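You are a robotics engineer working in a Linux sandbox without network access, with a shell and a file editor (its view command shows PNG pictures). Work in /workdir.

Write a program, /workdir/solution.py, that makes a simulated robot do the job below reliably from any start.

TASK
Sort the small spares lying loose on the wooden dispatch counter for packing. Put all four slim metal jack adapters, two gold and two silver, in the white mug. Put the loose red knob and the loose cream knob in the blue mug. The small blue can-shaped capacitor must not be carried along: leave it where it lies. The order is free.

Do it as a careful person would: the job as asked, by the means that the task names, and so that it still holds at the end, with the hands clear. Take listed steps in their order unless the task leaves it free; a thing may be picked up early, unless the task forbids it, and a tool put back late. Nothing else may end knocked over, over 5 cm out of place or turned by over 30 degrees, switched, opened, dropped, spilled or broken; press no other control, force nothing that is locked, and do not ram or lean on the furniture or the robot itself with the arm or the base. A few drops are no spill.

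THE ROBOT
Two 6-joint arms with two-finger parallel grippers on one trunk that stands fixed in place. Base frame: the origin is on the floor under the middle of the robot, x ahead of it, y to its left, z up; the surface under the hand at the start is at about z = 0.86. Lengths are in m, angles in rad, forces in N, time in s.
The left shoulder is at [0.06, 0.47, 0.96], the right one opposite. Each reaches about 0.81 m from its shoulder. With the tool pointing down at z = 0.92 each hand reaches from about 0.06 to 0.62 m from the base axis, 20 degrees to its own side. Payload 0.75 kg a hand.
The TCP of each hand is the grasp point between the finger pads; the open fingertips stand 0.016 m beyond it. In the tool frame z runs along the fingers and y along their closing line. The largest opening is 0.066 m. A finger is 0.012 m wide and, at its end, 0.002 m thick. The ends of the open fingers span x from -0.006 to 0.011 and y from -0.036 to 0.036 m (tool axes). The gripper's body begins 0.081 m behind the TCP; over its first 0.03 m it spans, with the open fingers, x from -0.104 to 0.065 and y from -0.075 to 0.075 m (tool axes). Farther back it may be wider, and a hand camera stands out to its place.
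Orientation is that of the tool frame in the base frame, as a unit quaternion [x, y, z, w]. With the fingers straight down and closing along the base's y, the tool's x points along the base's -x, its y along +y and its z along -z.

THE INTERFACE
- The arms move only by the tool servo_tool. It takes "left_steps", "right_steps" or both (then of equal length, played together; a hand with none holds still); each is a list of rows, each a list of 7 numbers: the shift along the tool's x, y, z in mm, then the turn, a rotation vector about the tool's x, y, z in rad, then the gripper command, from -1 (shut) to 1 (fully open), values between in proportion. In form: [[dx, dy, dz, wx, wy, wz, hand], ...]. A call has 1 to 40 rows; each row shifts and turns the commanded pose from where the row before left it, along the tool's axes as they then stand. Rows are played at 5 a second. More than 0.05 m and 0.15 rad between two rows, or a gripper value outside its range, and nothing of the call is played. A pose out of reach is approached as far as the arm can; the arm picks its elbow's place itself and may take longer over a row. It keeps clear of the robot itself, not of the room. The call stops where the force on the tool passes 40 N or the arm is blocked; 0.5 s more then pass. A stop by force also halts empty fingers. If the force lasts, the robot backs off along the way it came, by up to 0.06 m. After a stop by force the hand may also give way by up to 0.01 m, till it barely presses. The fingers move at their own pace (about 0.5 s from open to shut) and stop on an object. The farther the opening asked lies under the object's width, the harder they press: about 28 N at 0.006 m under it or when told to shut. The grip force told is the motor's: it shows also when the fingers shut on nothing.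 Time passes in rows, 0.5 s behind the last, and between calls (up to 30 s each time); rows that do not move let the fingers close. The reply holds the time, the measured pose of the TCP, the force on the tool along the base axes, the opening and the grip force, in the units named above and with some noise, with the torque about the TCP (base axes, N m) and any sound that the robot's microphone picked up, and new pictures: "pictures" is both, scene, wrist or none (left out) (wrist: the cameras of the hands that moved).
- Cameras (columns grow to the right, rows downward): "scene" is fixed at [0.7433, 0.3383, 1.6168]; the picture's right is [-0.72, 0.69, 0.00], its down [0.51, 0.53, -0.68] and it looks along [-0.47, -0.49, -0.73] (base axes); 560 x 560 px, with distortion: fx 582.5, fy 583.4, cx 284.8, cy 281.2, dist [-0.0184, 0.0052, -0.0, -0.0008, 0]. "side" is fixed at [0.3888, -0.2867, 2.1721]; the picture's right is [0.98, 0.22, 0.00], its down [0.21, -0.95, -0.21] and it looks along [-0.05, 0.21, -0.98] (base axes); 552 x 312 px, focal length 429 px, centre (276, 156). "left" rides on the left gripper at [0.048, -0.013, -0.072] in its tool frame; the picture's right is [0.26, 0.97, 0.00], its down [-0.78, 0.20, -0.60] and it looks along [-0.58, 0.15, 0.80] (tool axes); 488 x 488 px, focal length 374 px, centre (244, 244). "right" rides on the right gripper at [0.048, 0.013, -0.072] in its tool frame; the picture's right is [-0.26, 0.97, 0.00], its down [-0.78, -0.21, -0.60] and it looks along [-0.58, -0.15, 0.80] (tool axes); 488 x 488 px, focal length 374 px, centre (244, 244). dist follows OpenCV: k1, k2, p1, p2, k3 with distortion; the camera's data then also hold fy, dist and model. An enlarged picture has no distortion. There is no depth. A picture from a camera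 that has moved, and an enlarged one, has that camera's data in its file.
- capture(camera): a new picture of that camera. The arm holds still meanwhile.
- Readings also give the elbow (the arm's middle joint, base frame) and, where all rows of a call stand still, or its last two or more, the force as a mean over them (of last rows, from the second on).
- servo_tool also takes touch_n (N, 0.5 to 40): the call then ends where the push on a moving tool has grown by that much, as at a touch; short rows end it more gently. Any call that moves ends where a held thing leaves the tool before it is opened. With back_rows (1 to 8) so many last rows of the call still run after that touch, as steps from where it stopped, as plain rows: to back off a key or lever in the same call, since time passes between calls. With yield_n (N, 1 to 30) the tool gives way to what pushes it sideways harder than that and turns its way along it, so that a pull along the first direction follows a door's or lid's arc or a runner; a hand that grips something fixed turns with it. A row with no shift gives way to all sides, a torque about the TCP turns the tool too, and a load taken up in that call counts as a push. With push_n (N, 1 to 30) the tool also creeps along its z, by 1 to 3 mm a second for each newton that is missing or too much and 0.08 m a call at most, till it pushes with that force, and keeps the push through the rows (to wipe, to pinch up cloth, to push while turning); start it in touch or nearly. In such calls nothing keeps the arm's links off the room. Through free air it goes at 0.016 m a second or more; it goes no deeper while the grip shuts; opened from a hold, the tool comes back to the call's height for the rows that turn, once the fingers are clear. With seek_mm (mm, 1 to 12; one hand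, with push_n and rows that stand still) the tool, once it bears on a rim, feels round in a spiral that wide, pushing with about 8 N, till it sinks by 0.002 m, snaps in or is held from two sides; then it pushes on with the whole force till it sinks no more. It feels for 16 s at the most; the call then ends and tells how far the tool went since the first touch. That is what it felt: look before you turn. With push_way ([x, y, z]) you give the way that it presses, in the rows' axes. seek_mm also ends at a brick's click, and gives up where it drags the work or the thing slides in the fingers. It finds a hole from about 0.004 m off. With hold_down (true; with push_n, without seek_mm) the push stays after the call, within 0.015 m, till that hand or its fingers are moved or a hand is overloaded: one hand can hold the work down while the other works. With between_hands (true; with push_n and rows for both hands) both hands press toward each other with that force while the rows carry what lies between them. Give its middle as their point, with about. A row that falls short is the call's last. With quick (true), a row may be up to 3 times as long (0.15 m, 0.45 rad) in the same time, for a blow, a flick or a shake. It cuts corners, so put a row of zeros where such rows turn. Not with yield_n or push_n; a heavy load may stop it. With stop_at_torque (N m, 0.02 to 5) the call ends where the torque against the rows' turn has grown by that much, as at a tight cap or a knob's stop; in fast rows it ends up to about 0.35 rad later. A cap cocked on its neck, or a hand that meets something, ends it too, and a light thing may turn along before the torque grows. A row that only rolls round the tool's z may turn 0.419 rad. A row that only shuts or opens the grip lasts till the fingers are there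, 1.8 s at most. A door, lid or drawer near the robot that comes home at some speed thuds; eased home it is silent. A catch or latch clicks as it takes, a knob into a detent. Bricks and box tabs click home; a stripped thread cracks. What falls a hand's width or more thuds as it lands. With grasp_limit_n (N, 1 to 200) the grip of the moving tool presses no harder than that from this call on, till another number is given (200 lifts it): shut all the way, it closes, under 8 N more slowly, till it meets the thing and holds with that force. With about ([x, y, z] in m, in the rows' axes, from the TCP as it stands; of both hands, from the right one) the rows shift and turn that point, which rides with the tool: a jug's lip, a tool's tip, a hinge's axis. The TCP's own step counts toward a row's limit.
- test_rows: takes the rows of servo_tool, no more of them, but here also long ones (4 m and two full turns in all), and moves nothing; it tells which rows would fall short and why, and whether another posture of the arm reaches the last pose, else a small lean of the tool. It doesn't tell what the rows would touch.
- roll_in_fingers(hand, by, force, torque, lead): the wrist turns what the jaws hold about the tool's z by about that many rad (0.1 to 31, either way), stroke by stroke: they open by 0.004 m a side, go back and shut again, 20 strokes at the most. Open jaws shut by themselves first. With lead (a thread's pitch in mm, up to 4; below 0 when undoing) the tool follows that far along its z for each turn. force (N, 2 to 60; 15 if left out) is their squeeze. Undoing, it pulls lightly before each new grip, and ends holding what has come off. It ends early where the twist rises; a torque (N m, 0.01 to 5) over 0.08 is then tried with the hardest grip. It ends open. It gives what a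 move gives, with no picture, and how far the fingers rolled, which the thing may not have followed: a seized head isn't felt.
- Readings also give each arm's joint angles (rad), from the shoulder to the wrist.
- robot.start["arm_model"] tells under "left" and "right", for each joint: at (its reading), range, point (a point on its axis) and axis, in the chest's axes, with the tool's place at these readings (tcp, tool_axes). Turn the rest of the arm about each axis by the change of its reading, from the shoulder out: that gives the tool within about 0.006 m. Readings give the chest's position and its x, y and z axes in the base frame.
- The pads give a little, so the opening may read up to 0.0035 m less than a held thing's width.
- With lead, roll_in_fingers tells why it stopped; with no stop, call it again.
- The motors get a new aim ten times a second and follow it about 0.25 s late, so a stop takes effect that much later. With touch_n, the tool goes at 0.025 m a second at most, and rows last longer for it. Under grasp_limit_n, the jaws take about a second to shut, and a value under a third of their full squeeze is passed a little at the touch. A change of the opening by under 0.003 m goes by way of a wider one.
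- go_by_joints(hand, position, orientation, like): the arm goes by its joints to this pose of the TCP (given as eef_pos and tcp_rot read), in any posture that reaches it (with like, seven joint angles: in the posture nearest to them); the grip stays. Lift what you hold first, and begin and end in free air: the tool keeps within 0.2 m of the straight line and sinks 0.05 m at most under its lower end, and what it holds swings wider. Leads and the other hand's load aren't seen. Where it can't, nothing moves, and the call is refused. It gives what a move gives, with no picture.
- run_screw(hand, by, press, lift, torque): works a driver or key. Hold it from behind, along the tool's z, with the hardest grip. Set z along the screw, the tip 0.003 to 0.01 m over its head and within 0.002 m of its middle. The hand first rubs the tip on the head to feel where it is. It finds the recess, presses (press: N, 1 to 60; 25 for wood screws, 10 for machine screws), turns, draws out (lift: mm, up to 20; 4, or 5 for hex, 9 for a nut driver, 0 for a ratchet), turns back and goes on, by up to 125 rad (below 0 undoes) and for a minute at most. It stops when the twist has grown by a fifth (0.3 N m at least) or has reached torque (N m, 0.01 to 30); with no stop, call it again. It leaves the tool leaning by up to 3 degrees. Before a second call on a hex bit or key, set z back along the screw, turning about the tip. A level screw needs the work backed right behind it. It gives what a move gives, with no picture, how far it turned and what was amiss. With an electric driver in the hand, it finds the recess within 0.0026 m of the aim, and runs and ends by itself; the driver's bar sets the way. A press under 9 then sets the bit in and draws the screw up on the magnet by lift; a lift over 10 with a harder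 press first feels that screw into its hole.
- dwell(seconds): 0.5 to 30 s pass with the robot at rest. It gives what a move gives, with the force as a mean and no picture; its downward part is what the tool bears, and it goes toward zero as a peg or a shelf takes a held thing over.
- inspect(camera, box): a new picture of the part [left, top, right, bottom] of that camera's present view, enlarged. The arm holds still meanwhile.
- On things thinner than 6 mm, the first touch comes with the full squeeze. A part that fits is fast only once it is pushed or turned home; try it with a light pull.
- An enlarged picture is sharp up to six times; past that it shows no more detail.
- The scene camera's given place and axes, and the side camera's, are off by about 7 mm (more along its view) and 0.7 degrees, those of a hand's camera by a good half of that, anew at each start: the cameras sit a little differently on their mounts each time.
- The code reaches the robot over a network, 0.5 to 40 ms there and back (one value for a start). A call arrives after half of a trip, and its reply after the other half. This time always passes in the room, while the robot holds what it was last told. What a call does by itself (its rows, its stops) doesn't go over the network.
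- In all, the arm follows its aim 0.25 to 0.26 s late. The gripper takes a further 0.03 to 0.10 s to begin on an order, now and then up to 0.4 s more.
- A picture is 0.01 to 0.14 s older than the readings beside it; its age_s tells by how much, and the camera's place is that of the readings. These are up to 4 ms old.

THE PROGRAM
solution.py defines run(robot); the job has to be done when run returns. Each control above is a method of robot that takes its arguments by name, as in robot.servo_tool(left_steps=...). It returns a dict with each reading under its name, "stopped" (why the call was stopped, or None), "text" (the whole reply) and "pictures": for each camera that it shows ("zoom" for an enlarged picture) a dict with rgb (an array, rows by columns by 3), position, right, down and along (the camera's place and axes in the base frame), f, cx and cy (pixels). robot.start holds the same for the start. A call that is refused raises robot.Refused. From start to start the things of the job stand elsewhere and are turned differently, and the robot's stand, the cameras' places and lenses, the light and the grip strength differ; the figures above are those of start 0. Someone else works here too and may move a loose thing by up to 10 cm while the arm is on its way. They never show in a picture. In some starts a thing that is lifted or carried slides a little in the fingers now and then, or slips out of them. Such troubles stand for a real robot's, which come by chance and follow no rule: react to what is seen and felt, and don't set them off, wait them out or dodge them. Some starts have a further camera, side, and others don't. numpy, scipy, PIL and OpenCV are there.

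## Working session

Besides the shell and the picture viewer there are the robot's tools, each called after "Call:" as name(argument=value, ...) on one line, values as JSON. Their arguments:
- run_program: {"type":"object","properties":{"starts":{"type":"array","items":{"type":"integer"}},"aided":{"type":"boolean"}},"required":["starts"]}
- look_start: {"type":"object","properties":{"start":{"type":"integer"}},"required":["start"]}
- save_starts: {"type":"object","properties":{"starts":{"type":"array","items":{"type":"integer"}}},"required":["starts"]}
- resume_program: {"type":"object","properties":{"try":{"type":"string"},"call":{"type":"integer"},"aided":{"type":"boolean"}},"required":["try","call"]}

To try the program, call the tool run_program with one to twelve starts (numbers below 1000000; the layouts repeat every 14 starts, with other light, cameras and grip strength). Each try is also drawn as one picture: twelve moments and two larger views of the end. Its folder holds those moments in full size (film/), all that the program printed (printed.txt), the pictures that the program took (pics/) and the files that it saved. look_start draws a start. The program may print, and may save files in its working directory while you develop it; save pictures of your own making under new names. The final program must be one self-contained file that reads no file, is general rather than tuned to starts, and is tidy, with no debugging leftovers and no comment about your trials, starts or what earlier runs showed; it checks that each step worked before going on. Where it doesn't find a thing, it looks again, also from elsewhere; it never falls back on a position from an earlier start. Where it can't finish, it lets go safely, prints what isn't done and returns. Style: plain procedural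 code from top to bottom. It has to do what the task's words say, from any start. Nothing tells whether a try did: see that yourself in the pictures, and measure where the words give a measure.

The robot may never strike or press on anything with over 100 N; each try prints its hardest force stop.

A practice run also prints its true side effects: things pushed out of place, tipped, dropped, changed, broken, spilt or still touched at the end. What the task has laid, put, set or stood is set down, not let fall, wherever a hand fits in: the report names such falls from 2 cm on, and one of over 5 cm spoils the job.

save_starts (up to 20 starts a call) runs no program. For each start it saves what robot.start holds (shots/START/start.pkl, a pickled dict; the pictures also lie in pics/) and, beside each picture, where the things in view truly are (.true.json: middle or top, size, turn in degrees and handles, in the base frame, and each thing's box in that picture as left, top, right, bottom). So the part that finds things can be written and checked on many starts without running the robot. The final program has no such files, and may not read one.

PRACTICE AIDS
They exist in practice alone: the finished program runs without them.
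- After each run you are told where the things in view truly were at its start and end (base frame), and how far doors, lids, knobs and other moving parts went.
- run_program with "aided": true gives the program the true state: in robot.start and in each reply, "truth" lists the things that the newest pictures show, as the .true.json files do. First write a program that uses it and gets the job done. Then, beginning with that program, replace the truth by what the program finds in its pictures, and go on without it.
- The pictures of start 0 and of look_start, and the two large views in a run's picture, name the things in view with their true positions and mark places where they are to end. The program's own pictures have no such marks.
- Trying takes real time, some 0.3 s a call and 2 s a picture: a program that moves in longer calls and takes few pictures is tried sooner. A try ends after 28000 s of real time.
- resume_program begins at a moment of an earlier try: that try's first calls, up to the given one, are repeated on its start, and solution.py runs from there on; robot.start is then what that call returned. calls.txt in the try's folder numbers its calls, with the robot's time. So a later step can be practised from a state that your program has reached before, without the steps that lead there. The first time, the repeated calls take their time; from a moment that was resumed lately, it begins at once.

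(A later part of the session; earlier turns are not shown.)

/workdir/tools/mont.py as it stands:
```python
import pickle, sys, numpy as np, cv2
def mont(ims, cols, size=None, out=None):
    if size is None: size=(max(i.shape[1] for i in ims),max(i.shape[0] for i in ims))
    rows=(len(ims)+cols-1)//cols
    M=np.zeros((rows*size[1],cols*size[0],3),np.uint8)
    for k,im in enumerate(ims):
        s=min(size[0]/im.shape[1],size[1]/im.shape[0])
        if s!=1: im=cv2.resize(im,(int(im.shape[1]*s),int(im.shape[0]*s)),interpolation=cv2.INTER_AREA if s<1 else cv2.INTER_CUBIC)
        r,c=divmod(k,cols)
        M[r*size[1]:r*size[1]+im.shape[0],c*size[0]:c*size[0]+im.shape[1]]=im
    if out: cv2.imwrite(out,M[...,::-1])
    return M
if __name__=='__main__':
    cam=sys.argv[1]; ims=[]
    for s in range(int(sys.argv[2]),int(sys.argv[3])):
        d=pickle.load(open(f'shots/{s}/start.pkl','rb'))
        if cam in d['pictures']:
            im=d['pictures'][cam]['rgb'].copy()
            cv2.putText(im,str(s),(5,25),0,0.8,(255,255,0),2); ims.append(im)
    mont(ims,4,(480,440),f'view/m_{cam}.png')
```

```bash
cd /workdir && ls runs/002_start0 runs/002_start0/pics | head -60 | tr '\n' ' '; cut -c1-420 runs/002_start0/printed.txt | grep -v -E "^(left_|chest)" 
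```

```text
runs/002_start0: calls.txt film film.png log.pkl pics printed.txt solution.py  runs/002_start0/pics: 000_left.json 000_left.png 000_right.json 000_right.png 000_scene.json 000_scene.png 000_side.json 000_side.png 026_right.json 026_right.png 028_zoom.json 028_zoom.png 029_right.json 029_right.png 030_zoom.json 030_zoom.png 031_right.json 031_right.png 033_zoom.json 033_zoom.png 034_right.json 034_right.png 035_zoom.json 035_zoom.png 036_right.json 036_right.png 037_zoom.json 037_zoom.png 038_right.json 038_right.png 040_zoom.json 040_zoom.png 041_zoom.json 041_zoom.png 042_zoom.json 042_zoom.png 043_zoom.json 043_zoom.png 044_zoom.json 044_zoom.png 045_right.json 045_right.png 0.8 [0.3023, -0.1844, 1.1418] [2.7, 1.2, 2.6] [0.2832, 0.0673, 1.138]
1.5 [0.3022, -0.1844, 1.1418] [1.3, 2.0, 2.9] [0.2832, 0.0673, 1.138]
2.2 [0.3022, -0.1844, 1.1417] [1.1, 1.2, 2.6] [0.2832, 0.0674, 1.1379]
time_s: 2.2
right_eef_pos: [0.3022, -0.1844, 1.1417]
right_tcp_rot: [0.0, 1.0, -0.004, -0.003]
right_force: [1.1, 1.2, 2.6]
right_mean force: [1.63, 1.27, 1.79]
right_moment: [0.06, 0.04, 0.03]
right_finger_gap: 0.0661
right_grasp_force: 0.1
right_joint angles: [0.867, 0.103, 0.0, 1.166, -0.002, 1.883, 0.867]
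right_elbow: [0.1172, -0.3997, 1.2532]
right joints allow a turn about the tool's z of: [2.094, -3.84]
3.2 [0.3375, -0.1863, 1.122] [-0.001, 1.0, -0.005, -0.004] [-12.9, -11.3, -10.9]
4.1 [0.377, -0.1859, 1.1025] [0.0, 1.0, -0.005, -0.005] [-14.5, -11.2, -9.2]
5.0 [0.4179, -0.1866, 1.0816] [-0.001, 1.0, -0.004, -0.005] [-16.0, -12.2, -9.7]
5.8 [0.4188, -0.1865, 1.0816] [-15.6, -12.6, -9.0]
6.5 [0.419, -0.1864, 1.0817] [-14.8, -11.3, -8.3]
7.2 [0.4192, -0.1864, 1.0818] [-15.2, -9.6, -8.0]
8.0 [0.4195, -0.1862, 1.0816] [-4.6, -3.9, -1.8]
8.7 [0.4195, -0.1861, 1.0816] [-4.4, -3.9, -2.4]
9.4 [0.4195, -0.1861, 1.0815] [-2.6, -2.1, -0.5]
10.2 [0.4196, -0.186, 1.0814] [7.3, 4.6, 7.0]
10.9 [0.419, -0.1859, 1.0793] [10.6, 6.9, 8.6]
11.6 [0.4187, -0.1857, 1.0791] [10.3, 7.3, 7.7]
12.3 [0.4185, -0.1854, 1.0791] [3.9, 3.3, 2.3]
13.1 [0.4176, -0.1856, 1.0791] [-9.9, -8.8, -10.0]
13.8 [0.4172, -0.1856, 1.0797] [-11.0, -8.2, -10.6]
14.6 [0.4171, -0.1858, 1.0803] [-10.8, -9.5, -10.8]
15.3 [0.4171, -0.1858, 1.0806] [-10.1, -8.0, -9.4]
16.0 [0.4169, -0.1859, 1.0823] [-10.4, -9.5, -11.9]
time_s: 16.0
right_eef_pos: [0.4169, -0.1859, 1.0823]
right_tcp_rot: [0.0, 1.0, -0.007, -0.008]
right_force: [-10.4, -9.5, -11.9]
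right_moment: [0.25, -0.21, 0.05]
right_finger_gap: 0.0661
right_grasp_force: 0.1
right_joint angles: [0.674, 0.384, 0.0, 0.965, 0.0, 1.815, 0.672]
right_elbow: [0.1892, -0.3637, 1.2172]
right joints allow a turn about the tool's z of: [2.269, -3.665]
park left t 19.4 err mm [ 3.6  2.8 -0.9] rot [-1.15  0.46  0.  ] F [11.6, 0.2, 8.4] gap 0.066 0.0 None [-0.026, -0.333, 0.0, 1.614, 0.019, 1.871, -0.023] 5.6
g-44_1 right t 21.3 err mm [ 1.2 -0.8  6.1] rot [ 0.19 -0.45  0.06] F [-13.9, -17.1, -6.8] gap 0.0661 0.1 None [0.86, 0.878, 0.0, 0.354, -0.003, 1.902, 1.627] 4.2
z-44_1 {'position': array([0.7433, 0.3383, 1.6168]), 'right': array([-0.7234,  0.6904,  0.    ]), 'down': array([ 0.5059,  0.5301, -0.6805]), 'along': array([-0.4698, -0.4923, -0.7327]), 'f': 1715.2, 'cx': 358.8, 'cy': 259.9, 'age_s': 0.111, 'rgb': (560, 560, 3)} ['stopped', 'text', '2.94 times; it has an f, cx and cy of its own', 'truth', 'pictures']
g-134_-0.6 right t 24.7 err mm [  0.9   2.1 -17.4] rot [-1.32  1.06  8.15] F [7.5, 7.8, -2.3] gap 0.0128 0.0 None [0.864, 0.916, 0.0, 0.361, -0.002, 1.894, 3.058] 5.9
z-134_-0.6 {'position': array([0.7433, 0.3383, 1.6168]), 'right': array([-0.7234,  0.6904,  0.    ]), 'down': array([ 0.5059,  0.5301, -0.6805]), 'along': array([-0.4698, -0.4923, -0.7327]), 'f': 1715.2, 'cx': 358.8, 'cy': 259.9, 'age_s': 0.092, 'rgb': (560, 560, 3)} ['stopped', 'text', '2.94 times; it has an f, cx and cy of its own', 'truth', 'pictures']
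g-44_-0.6 right t 27.8 err mm [ 0.6 -0.3  5.7] rot [ 0.43 -0.17 -0.56] F [2.0, 2.4, -2.6] gap 0.0128 0.1 None [0.86, 0.874, 0.0, 0.361, 0.002, 1.899, 1.639] 6.0
z-44_-0.6 {'position': array([0.7433, 0.3383, 1.6168]), 'right': array([-0.7234,  0.6904,  0.    ]), 'down': array([ 0.5059,  0.5301, -0.6805]), 'along': array([-0.4698, -0.4923, -0.7327]), 'f': 1715.2, 'cx': 358.8, 'cy': 259.9, 'age_s': 0.117, 'rgb': (560, 560, 3)} ['stopped', 'text', '2.94 times; it has an f, cx and cy of its own', 'truth', 'pictures']
g46_-0.6 right t 31.2 err mm [ 1.1 -0.7 -7.2] rot [-0.28  0.38  0.01] F [21.7, 24.8, 6.2] gap 0.0128 0.0 None [0.859, 0.862, 0.0, 0.429, 0.003, 1.859, 0.056] 6.4
z46_-0.6 {'position': array([0.7433, 0.3383, 1.6168]), 'right': array([-0.7234,  0.6904,  0.    ]), 'down': array([ 0.5059,  0.5301, -0.6805]), 'along': array([-0.4698, -0.4923, -0.7327]), 'f': 1715.2, 'cx': 358.8, 'cy': 259.9, 'age_s': 0.099, 'rgb': (560, 560, 3)} ['stopped', 'text', '2.94 times; it has an f, cx and cy of its own', 'truth', 'pictures']
g46_1 right t 32.5 err mm [ 1.1 -0.8  5.4] rot [ 0.5  -0.29  0.31] F [-6.6, -6.9, -7.4] gap 0.0658 0.1 None [0.859, 0.866, 0.0, 0.38, 0.0, 1.887, 0.051] 2.9
z46_1 {'position': array([0.7433, 0.3383, 1.6168]), 'right': array([-0.7234,  0.6904,  0.    ]), 'down': array([ 0.5059,  0.5301, -0.6805]), 'along': array([-0.4698, -0.4923, -0.7327]), 'f': 1715.2, 'cx': 358.8, 'cy': 259.9, 'age_s': 0.093, 'rgb': (560, 560, 3)} ['stopped', 'text', '2.94 times; it has an f, cx and cy of its own', 'truth', 'pictures']
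g46_-1 right t 33.8 err mm [-0.1 -1.1  0.5] rot [-0.04  0.11 -0.1 ] F [-7.2, -10.3, -7.2] gap 0.0001 22.6 None [0.86, 0.864, 0.0, 0.4, 0.0, 1.88, 0.059] 2.4
z46_-1 {'position': array([0.7433, 0.3383, 1.6168]), 'right': array([-0.7234,  0.6904,  0.    ]), 'down': array([ 0.5059,  0.5301, -0.6805]), 'along': array([-0.4698, -0.4923, -0.7327]), 'f': 1715.2, 'cx': 358.8, 'cy': 259.9, 'age_s': 0.088, 'rgb': (560, 560, 3)} ['stopped', 'text', '2.94 times; it has an f, cx and cy of its own', 'truth', 'pictures']
mug {'position': array([0.7433, 0.3383, 1.6168]), 'right': array([-0.7234,  0.6904,  0.    ]), 'down': array([ 0.5059,  0.5301, -0.6805]), 'along': array([-0.4698, -0.4923, -0.7327]), 'f': 2954.7, 'cx': 980.0, 'cy': -247.0, 'age_s': 0.118, 'rgb': (560, 560, 3)} ['stopped', 'text', '5.07 times; it has an f, cx and cy of its own', 'truth', 'pictures']
knobs {'position': array([0.7433, 0.3383, 1.6168]), 'right': array([-0.7234,  0.6904,  0.    ]), 'down': array([ 0.5059,  0.5301, -0.6805]), 'along': array([-0.4698, -0.4923, -0.7327]), 'f': 3252.1, 'cx': 172.0, 'cy': -534.4, 'age_s': 0.114, 'rgb': (560, 560, 3)} ['stopped', 'text', '5.58 times; it has an f, cx and cy of its own', 'truth', 'pictures']
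side {'position': array([ 0.3888, -0.2867,  2.1721]), 'right': array([0.9761, 0.2175, 0.    ]), 'down': array([ 0.2126, -0.954 , -0.2116]), 'along': array([-0.046 ,  0.2065, -0.9774]), 'f': 1114.4, 'cx': 166.8, 'cy': 143.0, 'age_s': 0.119, 'rgb': (312, 552, 3)} ['stopped', 'text', '2.60 times; it has an f, cx and cy of its own', 'truth', 'pictures']
taken ['stopped', 'text', 'taken', 'truth', 'pictures']
{'stopped': None, 'text': 'right hand would fall short: row 1 (row 1: the arm is stretched; short by 0.497 m and 0.0 rad; no clear posture reaches the last pose from here)', 'right hand would fall short': 'row 1 (row 1: the arm is stretched; short by 0.497 m and 0.0 rad; no clear posture reaches the last pose from here)', 'truth': [{'name': 'jack adapter', 'centre': [0.43, -0.134, 0.866], 'size': [0.013, 0.058, 0.012
```

```bash
cd /workdir && cat > tools/mp.py <<'E'
import sys, cv2, glob
sys.path.insert(0,'/workdir/tools')
from mont import mont
# usage: mp.py out cols size files...
out,cols,size=sys.argv[1],int(sys.argv[2]),int(sys.argv[3])
ims=[]
for f in sys.argv[4:]:
    im=cv2.imread(f)[...,::-1].copy()
    import os, numpy as np
    g=float(os.environ.get('G',1))
    if g!=1: im=(255*(im/255.)**g).astype(np.uint8)
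    cv2.putText(im,f.split('/')[-1][:-4],(4,18),0,0.6,(255,255,0),1); ims.append(im)
mont(ims,cols,(size,size),out)
E
P=runs/002_start0/pics; G=0.6 python3 tools/mp.py view/a.png 3 560 $P/028_zoom.png $P/030_zoom.png $P/033_zoom.png $P/035_zoom.png $P/037_zoom.png $P/040_zoom.png $P/041_zoom.png $P/042_zoom.png $P/031_right.png
```

```text
(no output)
```

View /workdir/view/a.png

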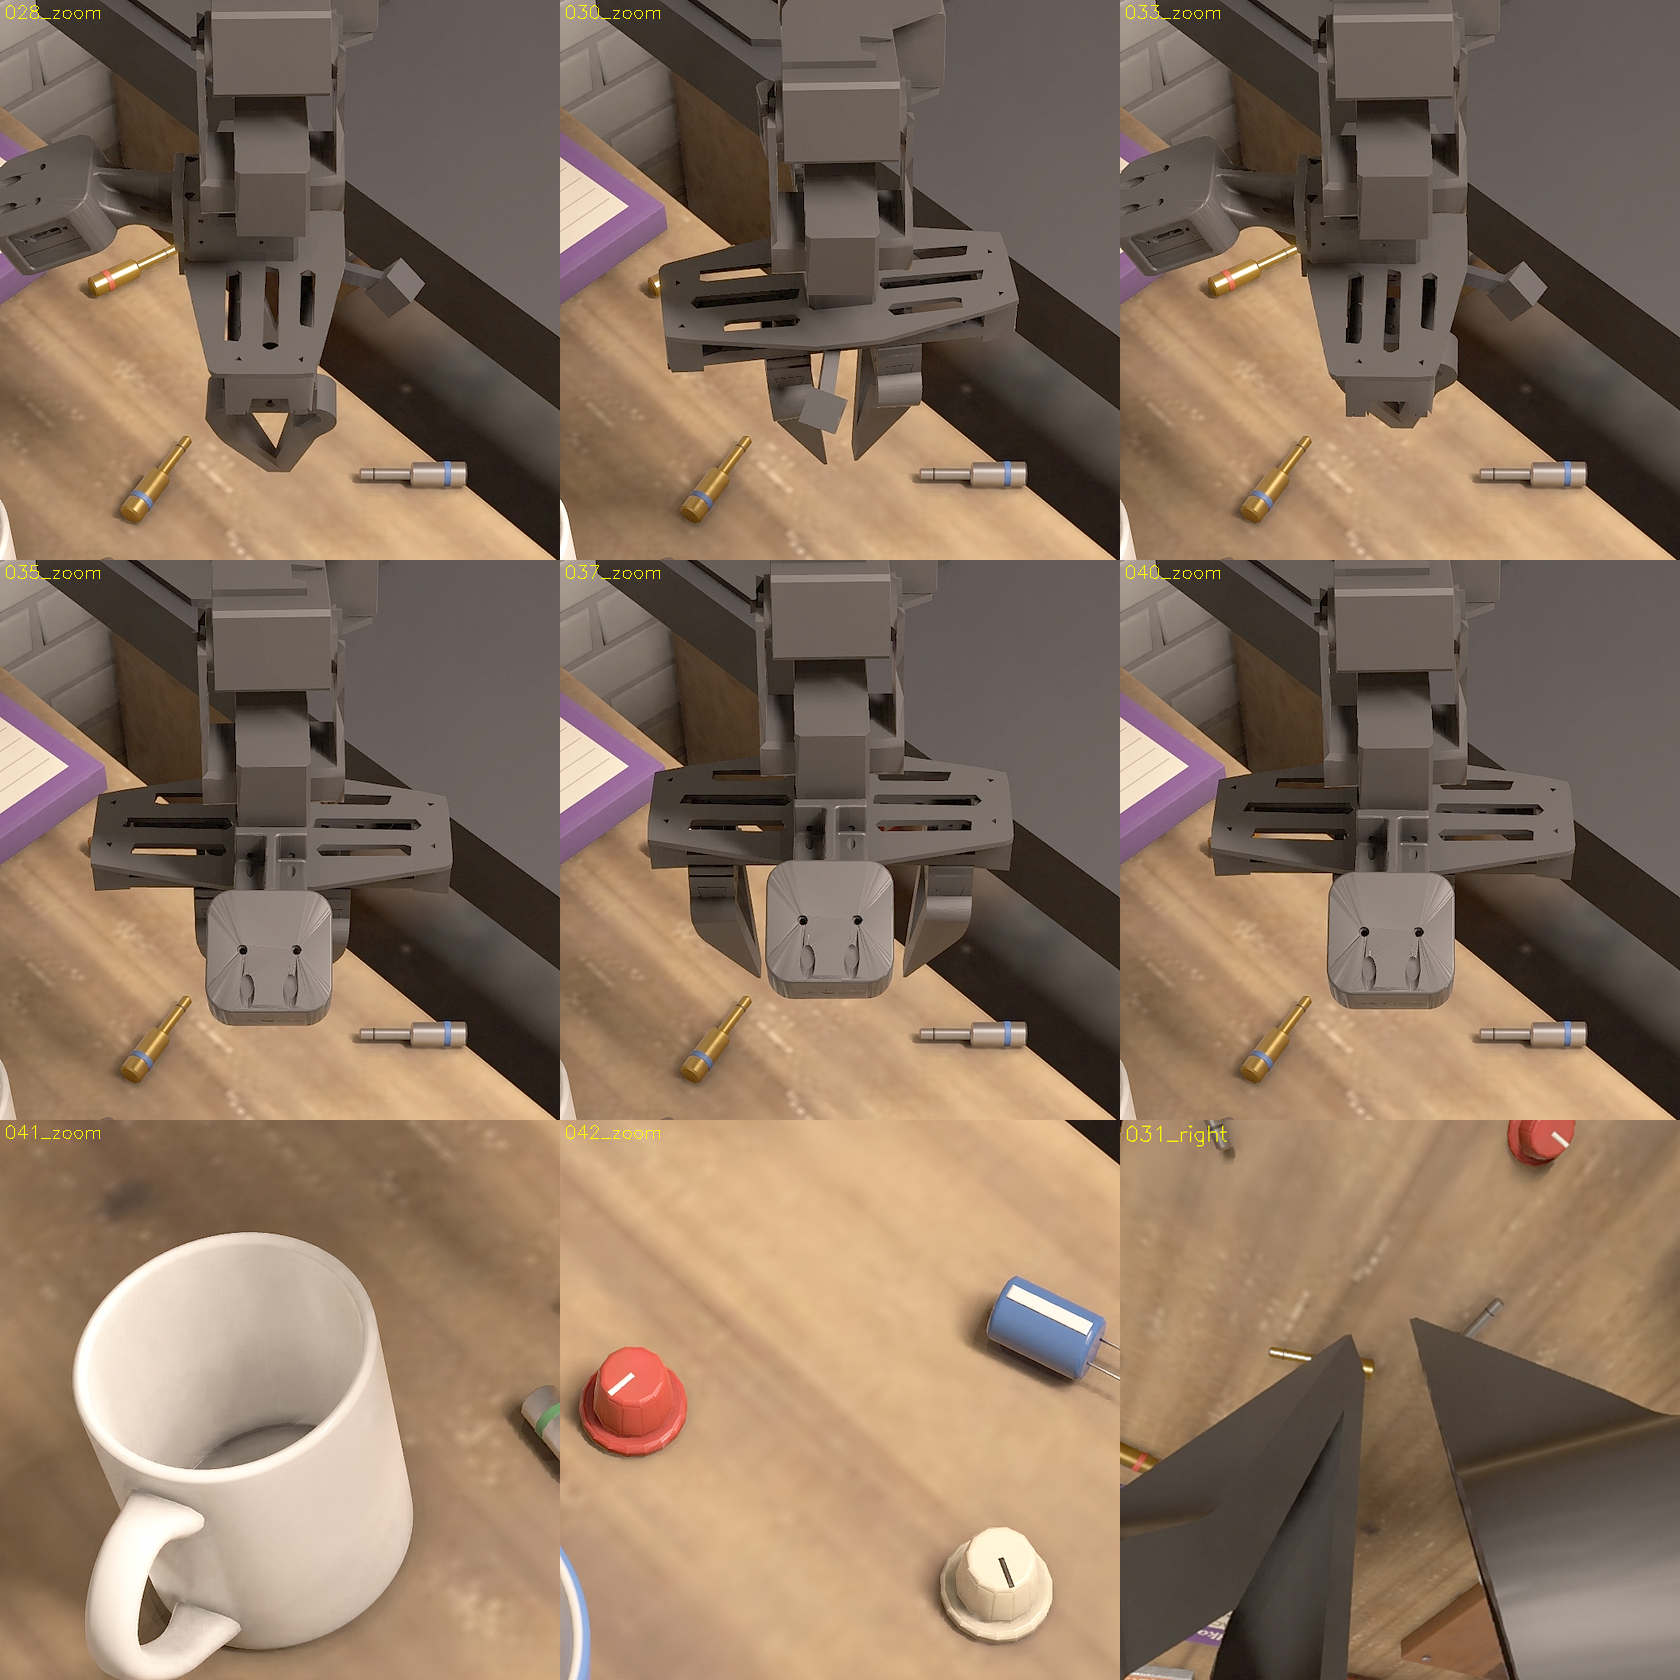

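```bash
cd /workdir && cat > tools/kin.py <<'E'
import numpy as np
from scipy.spatial.transform import Rotation as Rot
JOINTS=[0,1,3,4,5,6]
def rot(v): return Rot.from_rotvec(v).as_matrix()
def rotvec(R): return Rot.from_matrix(R).as_rotvec()
def chain(start,h):
    m=start['arm_model'][h]; C=np.array(start['chest axes']).T; c=np.array(start['chest position'])
    ax=np.array(m['axis'])[JOINTS]@C.T
    U,_,V=np.linalg.svd(C@np.array(m['tool_axes']).T)
    return dict(at=np.array(m['at'])[JOINTS],axis=ax/np.linalg.norm(ax,axis=1)[:,None],point=np.array(m['point'])[JOINTS]@C.T+c,
                range=np.array(m['range'])[JOINTS],p=C@m['tcp']+c,R=U@V)
def fk(ch,q):
    R=np.eye(3);t=np.zeros(3);A=[];P=[]
    for a,p,d in zip(ch['axis'],ch['point'],q-ch['at']):
        A.append(R@a);P.append(R@p+t)
        Rj=rot(a*d); t=t+R@(p-Rj@p); R=R@Rj
    p=R@ch['p']+t; A=np.array(A);P=np.array(P)
    return p,R@ch['R'],np.vstack([np.cross(A,p-P).T,A.T]),P
def ik(ch,p,R,q):
    q=q.copy()
    for i in range(40):
        p0,R0,J,_=fk(ch,q); e=np.r_[p-p0,rotvec(R@R0.T)]
        if np.abs(e).max()<1e-5: break
        d=np.linalg.solve(J.T@J+1e-5*np.eye(6),J.T@e)
        q=np.clip(q+d*min(1,0.4/np.abs(d).max()),*ch['range'].T)
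    return q,np.abs(e).max()
def pose(r,h): return np.array(r[h+'_eef_pos']), Rot.from_quat(r[h+'_tcp_rot']).as_matrix()
def joints(r,h): return np.array(r[h+'_joint angles'])[JOINTS]
E
python3 - <<'E'
import sys,pickle; sys.path.insert(0,'tools')
from kin import *
np.set_printoptions(precision=4,suppress=True,linewidth=200)
st=pickle.load(open('shots/0/start.pkl','rb'))
L=pickle.load(open('runs/002_start0/log.pkl','rb'))
for h in ('left','right'):
    ch=chain(st,h)
    p,R,J,P=fk(ch,np.zeros(6)); print(h,p,'\n',R,'\n',P,'\n',J[3:].T)
for tag,r in L:
    if 'right_eef_pos' in r:
        p,R,_,_=fk(ch,joints(r,'right')); p1,R1=pose(r,'right')
        s=''
        if 'right' in r['pictures']:
            c=r['pictures']['right']; s=R1.T@(c['position']-p1),R1.T@c['right'],R1.T@c['along']
        print(tag,(p1-p)*1000,np.degrees(rotvec(R1@R.T)),s)
E
```

```text
left [0.1194 0.47   1.7598] 
 [[ 1.      0.0003 -0.0008]
 [-0.0003  1.      0.0001]
 [ 0.0008 -0.0001  1.    ]] 
 [[0.0598 0.47   0.912 ]
 [0.0598 0.47   0.9601]
 [0.1194 0.47   1.2601]
 [0.1194 0.47   1.4601]
 [0.1194 0.4701 1.5601]
 [0.1195 0.4701 1.6648]] 
 [[ 0.      0.     -1.    ]
 [-0.0003  1.      0.    ]
 [-0.0003  1.      0.    ]
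 [-0.0001 -0.     -1.    ]
 [-0.0004  1.     -0.0001]
 [ 0.     -0.0001 -1.    ]]
right [ 0.1196 -0.4699  1.7598] 
 [[ 1.     -0.0013 -0.0008]
 [ 0.0013  1.     -0.    ]
 [ 0.0008  0.      1.    ]] 
 [[ 0.0602 -0.47    0.9121]
 [ 0.0602 -0.47    0.9601]
 [ 0.1197 -0.4699  1.2601]
 [ 0.1197 -0.4699  1.4601]
 [ 0.1197 -0.4699  1.5601]
 [ 0.1197 -0.47    1.6648]] 
 [[ 0.      0.      1.    ]
 [-0.0004  1.      0.    ]
 [-0.0004  1.     -0.    ]
 [-0.      0.0001  1.    ]
 [-0.0004  1.     -0.    ]
 [ 0.     -0.      1.    ]]
park [ 0.1241 -0.5796  0.0533] [ 0.0092 -0.02    0.0266] 
g-44_1 [-0.3744  0.0942  0.1702] [ 0.0005 -0.0063  0.086 ] (array([ 0.0476,  0.0125, -0.0725]), array([-0.2559,  0.9668, -0.0015]), array([-0.5759, -0.1512,  0.8034]))
g-134_-0.6 [-0.217  -0.1349 -0.261 ] [-0.0018 -0.0763 -0.075 ] (array([ 0.048 ,  0.0134, -0.0723]), array([-0.2548,  0.967 ,  0.0018]), array([-0.5762, -0.1533,  0.8029]))
g-44_-0.6 [-0.0713  0.1965 -0.4533] [0.0586 0.0615 0.0627] (array([ 0.0481,  0.0124, -0.0725]), array([-0.2563,  0.9666, -0.0014]), array([-0.5776, -0.152 ,  0.802 ]))
g46_-0.6 [ 0.1628 -0.1023 -0.5514] [-0.0574 -0.0292 -0.0234] (array([ 0.0489,  0.0121, -0.0726]), array([-0.2563,  0.9666, -0.0011]), array([-0.5772, -0.1521,  0.8024]))
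g46_1 [-0.2545  0.1934  0.2263] [0.0932 0.068  0.0393] (array([ 0.0488,  0.0119, -0.0726]), array([-0.2553,  0.9669, -0.0001]), array([-0.5783, -0.1527,  0.8014]))
g46_-1 [-0.5026  0.1521 -0.0665] [0.0299 0.0491 0.0336] (array([ 0.0488,  0.0123, -0.0723]), array([-0.2565,  0.9665, -0.0002]), array([-0.5785, -0.1533,  0.8012]))
```

```bash
cd /workdir && cat > tools/explib.py <<'E'
import pickle, time
np.set_printoptions(precision=4,suppress=True,linewidth=200)
LOG=[]
DOWN=np.diag([-1.,1,-1])
S={}
def rows_to(p0,R0,p1,R1,g,step=0.04,turn=0.14):
    w=rotvec(R0.T@R1)
    n=int(max(1,np.ceil(np.linalg.norm(p1-p0)/step),np.ceil(np.linalg.norm(w)/turn)))
    rows=[];R=R0
    for i in range(n):
        rows.append([*(R.T@(p1-p0)/n*1000),*(w/n),g]); R=R@rot(w/n)
    return [[float(x) for x in r] for r in rows]
def init(robot):
    S['robot']=robot; S['r']=robot.start; LOG.append(('start',None,robot.start,None))
    for h in ('left','right'):
        S[h]=pose(robot.start,h); S['ch'+h]=chain(robot.start,h)
def go(h,p,R,g,pics=None,tag='',step=0.04,hold=0,**k):
    p=np.array(p,float); p0,R0=S[h]
    kw={h+'_steps':rows_to(p0,R0,p,R,g,step)+[[0,0,0,0,0,0,g]]*hold}
    if pics: kw['pictures']=pics
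    q0=joints(S['r'],h)
    r=S['robot'].servo_tool(**kw,**k); S['r']=r
    p1,R1=pose(r,h); q=joints(r,h); qc,e=ik(S['ch'+h],p,R,q)
    S[h]=(p,R) if not r['stopped'] and e<1e-3 else (p1,R1)
    extra=[l for l in r['text'].split('\n') if not l.startswith(('left_','right_','time_s','left joints','right joints','truth'))]
    print(tag,h[0],r['time_s'],'err',np.round((p1-p)*1000,1),'dq',np.round((q-qc)*1000).astype(int),'mv',np.round((q-q0)*1000).astype(int),'F',r[h+'_force'],r[h+'_finger_gap'],r[h+'_grasp_force'],r['stopped'] or '',extra or '', 'UNREACH' if e>1e-3 else '')
    LOG.append((tag,h,r,(p,R,qc))); return r
def tool(h,p,yaw,tilt):
    d=np.array(p[:2])-S['ch'+h]['point'][0,:2]; d/=np.linalg.norm(d)
    return rot(np.array([d[1],-d[0],0])*np.radians(tilt))@rot([0,0,np.radians(yaw)])@DOWN
def mintilt(h,p,yaw,t0=0):
    for t in range(t0,70,2):
        R=tool(h,p,yaw,t)
        if np.linalg.norm(np.array(p)-0.2*R[:,2]-S['ch'+h]['point'][1])<0.592: return R
    return R
def zoom(cam,P,half,tag):
    robot=S['robot']
    c=robot.start['pictures'][cam]; d=np.array(P)-c['position']; H,W=c['rgb'].shape[:2]
    u=c['cx']+c['f']*(d@c['right'])/(d@c['along']); v=c['cy']+c['f']*(d@c['down'])/(d@c['along'])
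    hw=half*W/H
    u=np.clip(u,hw,W-hw); v=np.clip(v,half,H-half)
    r=robot.inspect(camera=cam,box=[int(u-hw),int(v-half),int(u+hw),int(v+half)]); LOG.append((tag,cam,r,S['r']))
    return r
def save(): pickle.dump(LOG,open('log.pkl','wb'))
E
cat > tools/e2.py <<'E'
def run(robot):
    init(robot)
    go('left',[0.3,0.47,1.15],DOWN,1,tag='park')
    c=robot.start['pictures']['side']; P=np.array([0.42,-0.1,1.05])
    v=P-c['position']; v/=np.linalg.norm(v)
    z=np.array([0.5,0.86,0]); z-=v*(z@v); z/=np.linalg.norm(z)
    R=np.column_stack([v,np.cross(z,v),z])
    go('right',P,tool('right',P,50,40),1)
    for g in (1,-0.6,-1):
        go('right',P,R,g,'wrist',hold=3,tag=f'fy{g}'); zoom('side',P-0.05*z,36,f'zy{g}')
    zoom('side',P-0.1*z,70,f'zyall')
    for a in (45,90):
        go('right',P,R@rot([0,0,np.radians(a)]),-0.6,'wrist',hold=3,tag=f'fx{a}'); zoom('side',P-0.05*z,36,f'zx{a}')
    zoom('side',P-0.1*z,70,f'zxall')
    go('right',P,tool('right',P,50,40),0.2)
    # adapter
    A=np.array([0.43,-0.134,0.866]); R=tool('right',A,18,0)
    go('right',A+[0,0,0.1],R,0.2,'wrist',tag='hover')
    go('right',A+[0,0,0.04],R,0.2,'wrist',tag='hover2')
    go('right',A+[0,0,-0.01],R,0.2,'wrist',tag='touch',touch_n=4,step=0.004)
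    go('right',S['right'][0],S['right'][1],0.2,tag='still',hold=2)
    go('right',S['right'][0]+[0,0,0.002],S['right'][1],0.2,tag='up2',hold=2)
    zoom('scene',A,50,'touch')
    go('right',*S['right'],-1,'wrist',tag='shut',hold=2)
    go('right',A+[0,0,0.14],R,-1,'wrist',tag='lift')
    M=np.array([0.568,-0.128,1.0]); R=mintilt('right',M,34)
    go('right',M,R,-1,'wrist',tag='over')
    go('right',M-[0,0,0.035],R,-1,'wrist',tag='in')
    zoom('scene',M-[0,0,0.06],70,'in')
    go('right',*S['right'],-0.3,'wrist',tag='open',hold=3)
    go('right',M+[0,0,0.02],mintilt('right',M+[0,0,0.02],34),-0.3,'wrist',tag='out')
    save()
E
cat tools/kin.py tools/explib.py tools/e2.py > solution.py
```

```text
(no output)
```

Call:
run_program(starts=[0], aided=true)

```text
start 0: the program ran to its end; ended at 35 s after 28 calls; force stops 0; side effects: none; picture: runs/003_start0/film.png
truly, at the start (base frame, m): jack adapter middle [0.43, -0.134, 0.866], turned -72.0 degrees; mug middle [0.584, -0.12, 0.907], turned 27.0 degrees; jack adapter middle [0.49, -0.082, 0.866], turned 175.0 degrees; jack adapter middle [0.343, -0.263, 0.866], turned -100.0 degrees; jack adapter middle [0.33, -0.041, 0.866], turned 46.0 degrees; spare knob middle [0.459, 0.014, 0.869], turned -90.0 degrees; mug middle [0.58, 0.048, 0.907], turned -45.0 degrees; spare knob middle [0.428, 0.113, 0.869], turned -27.0 degrees; capacitor middle [0.365, 0.083, 0.869], turned 17.0 degrees; rubber stamp middle [0.41, 0.23, 0.896], turned 90.0 degrees; tape box middle [0.43, -0.387, 0.87], turned 94.0 degrees; scale tare button middle [0.584, 0.25, 0.909], slid to -0.0 (shut 0.0, open 0.004); ink pad middle [0.41, 0.37, 0.866], turned 93.0 degrees
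truly, at the end (base frame, m): jack adapter middle [0.567, -0.132, 0.873], turned -75.0 degrees; mug middle [0.584, -0.12, 0.907], turned 27.0 degrees; jack adapter middle [0.49, -0.082, 0.866], turned 175.0 degrees; jack adapter middle [0.343, -0.263, 0.866], turned -100.0 degrees; jack adapter middle [0.33, -0.041, 0.866], turned 46.0 degrees; spare knob middle [0.459, 0.014, 0.869], turned -90.0 degrees; mug middle [0.58, 0.048, 0.907], turned -45.0 degrees; spare knob middle [0.428, 0.113, 0.869], turned -27.0 degrees; capacitor middle [0.365, 0.083, 0.869], turned 17.0 degrees; rewinder feed reel middle [0.74, 0.01, 1.01], turned to 0.0 degrees (shut 0.0, open 360.0); rewinder crank middle [0.736, -0.31, 1.015], turned to 0.0 degrees (shut 0.0, open 360.0); ink pad middle [0.41, 0.37, 0.866], turned 93.0 degrees; tape box middle [0.43, -0.387, 0.87], turned 94.0 degrees; rubber stamp middle [0.41, 0.23, 0.896], turned 90.0 degrees; scale tare button middle [0.584, 0.25, 0.909], slid to -0.0 (shut 0.0, open 0.004); wrapper power switch middle [0.537, -0.56, 0.899], turned to -0.0 degrees (shut 0.0, open 38.0)
truly, parts that move: scale tare button slides from 0 (shut) to 4 (open) mm: -0 at the start, -0 to -0 on the way, -0 at the end; rewinder feed reel turns from 0 (shut) to 360 (open) degrees: 0 at the start, 0 to 0 on the way, 0 at the end; rewinder crank turns from 0 (shut) to 360 (open) degrees: 0 at the start, 0 to 0 on the way, 0 at the end; wrapper power switch turns from 0 (shut) to 38 (open) degrees: -0 at the start, -0 to -0 on the way, -0 at the end; mailer cupboard door turns from 0 (shut) to 105 (open) degrees: 0 at the start, 0 to 0 on the way, 0 at the end
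.1  ['chest position: [-0.0, 0.0, 0.9601]', 'chest axes: [[1.0, 0.0, 0.0], [0.0, 1.0, 0.0], [0.0, 0.0, 1.0]]'] 
touch r 25.6 err [ 1.8  1.5 19.9] dq [  0 -23 -30   2  43  -5] mv [ -1  42  54   2 -96   2] F [-3.5, -3.0, -3.8] 0.0401 0.2 stopped in row 12 (right hand): the force on the tool changed by as much as was asked; the commanded pose now lies on the row's line, as far along as the tool got ['chest position: [-0.0, 0.0, 0.9601]', 'chest axes: [[1.0, 0.0, 0.0], [0.0, 1.0, 0.0], [0.0, 0.0, 1.0]]', "stopped in row 12 (right hand): the force on the tool changed by as much as was asked; the commanded pose now lies on the row's line, as far along as the tool got"] 
still r 26.7 err [-0.8 -0.8  0.2] dq [ 0  1 -2  1  7  1] mv [0 0 0 0 6 0] F [2.0, 1.5, -0.6] 0.0401 0.0  ['chest position: [-0.0, 0.0, 0.9601]', 'chest axes: [[1.0, 0.0, 0.0], [0.0, 1.0, 0.0], [0.0, 0.0, 1.0]]'] 
up2 r 27.9 err [-2.  -1.7 -1.9] dq [ 0  4  0  1 10  1] mv [0 0 0 0 8 0] F [-2.9, -2.3, -2.6] 0.0401 0.1  ['chest position: [-0.0, 0.0, 0.9601]', 'chest axes: [[1.0, 0.0, 0.0], [0.0, 1.0, 0.0], [0.0, 0.0, 1.0]]'] 
shut r 29.4 err [-1.8 -1.7 -1.6] dq [ 0  4  0  1 12  1] mv [0 0 0 0 2 0] F [-4.6, -3.6, 0.5] 0.0114 28.4  ['chest position: [-0.0, 0.0, 0.9601]', 'chest axes: [[1.0, 0.0, 0.0], [0.0, 1.0, 0.0], [0.0, 0.0, 1.0]]'] 
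lift r 30.8 err [ -1.5  -0.6 -14. ] dq [ 1 29 -2  2 15  2] mv [   1  -49 -310    0  395    7] F [-0.7, -1.2, -6.9] 0.0114 28.4  ['chest position: [-0.0, 0.0, 0.9601]', 'chest axes: [[1.0, 0.0, 0.0], [0.0, 1.0, 0.0], [0.0, 0.0, 1.0]]'] 
over r 32.1 err [-2.5 -2.   2.3] dq [  1  16 -46  -5  53  11] mv [-145  220 -391   -7 -196 -415] F [-23.1, -15.4, -7.6] 0.0114 27.8  ['chest position: [-0.0, 0.0, 0.9601]', 'chest axes: [[1.0, 0.0, 0.0], [0.0, 1.0, 0.0], [0.0, 0.0, 1.0]]'] 
in r 32.9 err [ 0.5 -0.1 -7.8] dq [  1  40 -53  -5  49   9] mv [   0    2  148    0 -139   -2] F [17.8, 13.0, 3.4] 0.0114 27.7  ['chest position: [-0.0, 0.0, 0.9601]', 'chest axes: [[1.0, 0.0, 0.0], [0.0, 1.0, 0.0], [0.0, 0.0, 1.0]]'] 
open r 34.4 err [  0.7  -0.3 -13.3] dq [  1  38 -32  -5  29   9] mv [  0  -2  21   0 -20   0] F [22.3, 15.2, 4.8] 0.0235 0.0  ['chest position: [-0.0, 0.0, 0.9601]', 'chest axes: [[1.0, 0.0, 0.0], [0.0, 1.0, 0.0], [0.0, 0.0, 1.0]]'] 
out r 35.4 err [  0.3   0.2 -20.3] dq [  1  44 -23  -3  25   7] mv [   0    4 -162    2  136   -2] F [-7.3, -3.1, -8.4] 0.0235 0.2  ['chest position: [-0.0, 0.0, 0.9601]', 'chest axes: [[1.0, 0.0, 0.0], [0.0, 1.0, 0.0], [0.0, 0.0, 1.0]]']
```

```bash
cd /workdir && sed -i "s/'truth'))\]/'truth','chest','stopped'))]/" tools/explib.py; P=runs/003_start0/pics; ls $P | grep png | tr '\n' ' '; head -11 runs/003_start0/printed.txt | cut -c1-150; python3 - <<'E'
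import sys,pickle,cv2; sys.path.insert(0,'tools')
from kin import *
from mont import mont
L=pickle.load(open('runs/003_start0/log.pkl','rb'))
ims=[]
for tag,c,r,x in L:
    if c=='side' and tag in('zy1','zy-0.6','zyall','zx45','zx90','zxall'):
        z=r['pictures']['zoom']; im=cv2.resize((255*(z['rgb']/255.)**0.6).astype(np.uint8),None,fx=1.6,fy=1.6,interpolation=cv2.INTER_CUBIC)
        p,R=pose(x,'right')
        def pr(t):
            d=p+R@t-z['position']; return (int(1.6*(z['cx']+z['f']*d@z['right']/(d@z['along']))),int(1.6*(z['cy']+z['f']*d@z['down']/(d@z['along']))))
        ax=np.array([0,1.,0]) if tag[1]=='y' else np.array([1.,0,0])
        for a in np.arange(-0.12,0.121,0.01):
            for b in np.arange(-0.2,0.021,0.01):
                big=abs(a)<1e-6 or abs(round(b*100)%5)==0
                cv2.circle(im,pr(ax*a+[0,0,b]),1,(255,0,0) if big else (0,255,0),-1)
        cv2.putText(im,tag,(4,18),0,0.6,(255,255,0),1); ims.append(im)
mont(ims,2,None,'view/a.png')
E
```

```text
000_left.png 000_right.png 000_scene.png 000_side.png 003_right.png 005_zoom.png 006_right.png 007_zoom.png 008_right.png 009_zoom.png 010_zoom.png 011_right.png 013_zoom.png 014_right.png 015_zoom.png 016_zoom.png 019_right.png 020_right.png 021_right.png 025_zoom.png 026_right.png 027_right.png 029_right.png 030_right.png 031_zoom.png 032_right.png 033_right.png park l 2.8 err [ 3.   2.4 -3.5] dq [-19   9   3  12  -6 -16] mv [-1084  -872  1118    12  -254 -1080] F [10.9, 0.2, 7.0] 0.066 0.1  ['chest position: 
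 r 4.9 err [-0.9 -0.1  8.1] dq [  0 -10 -14   2  16  -5] mv [  -68    -4   445     4 -1157  -946] F [1.5, 2.0, 6.4] 0.0661 0.0  ['chest position: [-0.
fy1 r 8.0 err [0.2 1.2 7.1] dq [  3 -11  -8  -3 -10   4] mv [ -139   112   555  2700   300 -2705] F [1.4, 2.4, 6.8] 0.0661 0.1  ['chest position: [-0.
fy-0.6 r 9.8 err [0.5 0.5 6.6] dq [-1 -9 -8 -5 -5  4] mv [-4  2  0 -2  5  0] F [0.5, 2.3, 5.9] 0.0131 0.1  ['chest position: [-0.0, 0.0, 0.9601]', 'ch
fy-1 r 11.3 err [0.3 0.3 6.1] dq [-1 -9 -6 -7 -1  4] mv [ 0  0  2 -2  4  0] F [0.7, 2.1, 6.9] 0.0002 21.5  ['chest position: [-0.0, 0.0, 0.9601]', 'ch
fx45 r 13.8 err [ 0.5 -0.4  4.6] dq [-1 -7 -5 -2 -2 -2] mv [  0   2   1   4   0 780] F [2.1, 2.1, 5.3] 0.0131 0.0  ['chest position: [-0.0, 0.0, 0.960
fx90 r 16.1 err [ 0.4 -0.6  4.1] dq [-1 -6 -3 -3 -1  1] mv [  0   1   2   0   2 788] F [-1.2, -1.6, 5.3] 0.0131 0.1  ['chest position: [-0.0, 0.0, 0.9
 r 19.7 err [-1.1 -2.4  1.4] dq [ -1 -10   7   0   2   4] mv [  142  -117  -539 -2702  -325  1146] F [-9.9, -10.6, -6.0] 0.0403 0.0  ['chest position:
hover r 21.6 err [-1.3 -0.2  3.2] dq [  3  -7   2  -2   3 -10] mv [ -58  414 -496   -2  779  482] F [-15.3, -14.3, -5.0] 0.0403 0.1  ['chest position:
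hover2 r 22.6 err [1.1 1.3 6.2] dq [  1  -7 -10   0   7  -7] mv [  -2   40  124    2 -172    3] F [2.2, 2.7, 5.6] 0.0403 0.1  ['chest position: [-0.0,
touch r 25.6 err [ 1.8  1.5 19.9] dq [  0 -23 -30   2  43  -5] mv [ -1  42  54   2 -96   2] F [-3.5, -3.0, -3.8] 0.0401 0.2 stopped in row 12 (right h
```

View /workdir/view/a.png

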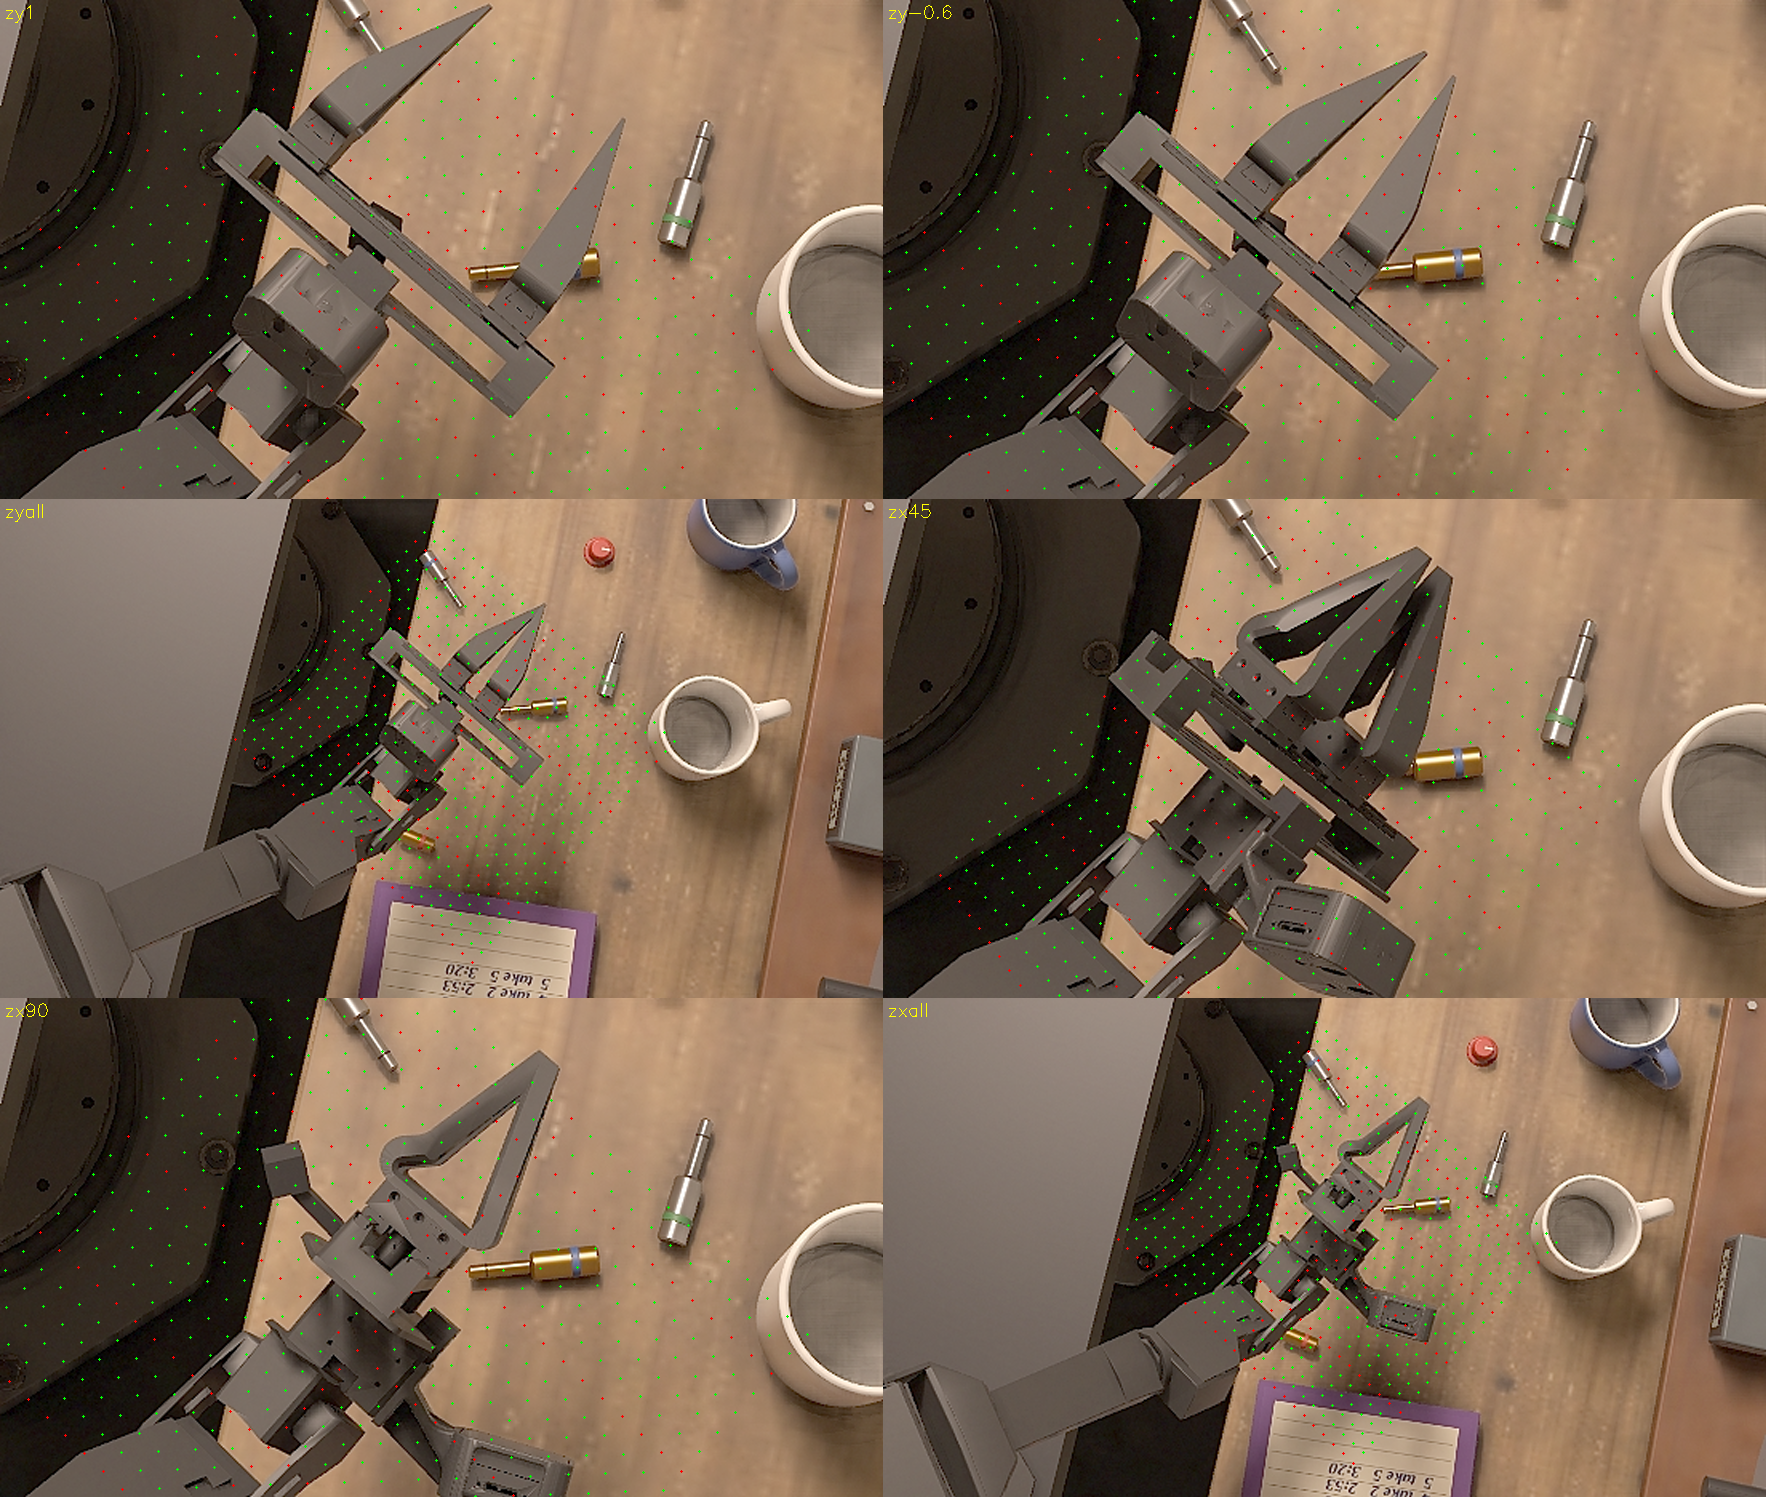

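```bash
cd /workdir && python3 - <<'E'
import sys,pickle,cv2; sys.path.insert(0,'tools')
from kin import *
from mont import mont
L=pickle.load(open('runs/003_start0/log.pkl','rb'))
ims=[]
for tag,c,r,x in L:
    if c=='side' and tag in('zyall','zxall'):
        z=r['pictures']['zoom']; p,R=pose(x,'right')
        s=z['f']/((p-z['position'])@z['along'])/1000
        if tag=='zyall': tip=np.array([544,604-499])/1.6; back=np.array([418,757-499])/1.6
        else: tip=np.array([1424-883,1102-998])/1.6; back=np.array([1290-883,1258-998])/1.6
        u=(tip-back)/np.linalg.norm(tip-back); v=np.array([-u[1],u[0]])
        k=3
        A,B=np.meshgrid(np.arange(-140,140,1/k),np.arange(-260,30,1/k))
        m=tip+s*((B[...,None]-16)*u+A[...,None]*(-v))
        im=cv2.remap((255*(z['rgb']/255.)**0.6).astype(np.uint8),m[...,0].astype('f4'),m[...,1].astype('f4'),cv2.INTER_CUBIC)
        for a in range(-140,140,20):
            cv2.line(im,((a+140)*k,0),((a+140)*k,900),(0,255,0) if a else (255,0,0),1); cv2.putText(im,str(a),((a+140)*k+2,12),0,0.4,(255,255,0),1)
        for b in range(-260,30,20):
            cv2.line(im,(0,(b+260)*k),(900,(b+260)*k),(0,255,0) if b else (255,0,0),1); cv2.putText(im,str(b),(2,(b+260)*k-2),0,0.4,(255,255,0),1)
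        ims.append(im)
mont(ims,2,None,'view/a.png')
E
P=runs/003_start0/pics; G=0.7 python3 tools/mp.py view/b.png 4 440 $P/020_right.png $P/021_right.png $P/025_zoom.png $P/026_right.png $P/027_right.png $P/029_right.png $P/031_zoom.png $P/032_right.png
```

```text
(no output)
```

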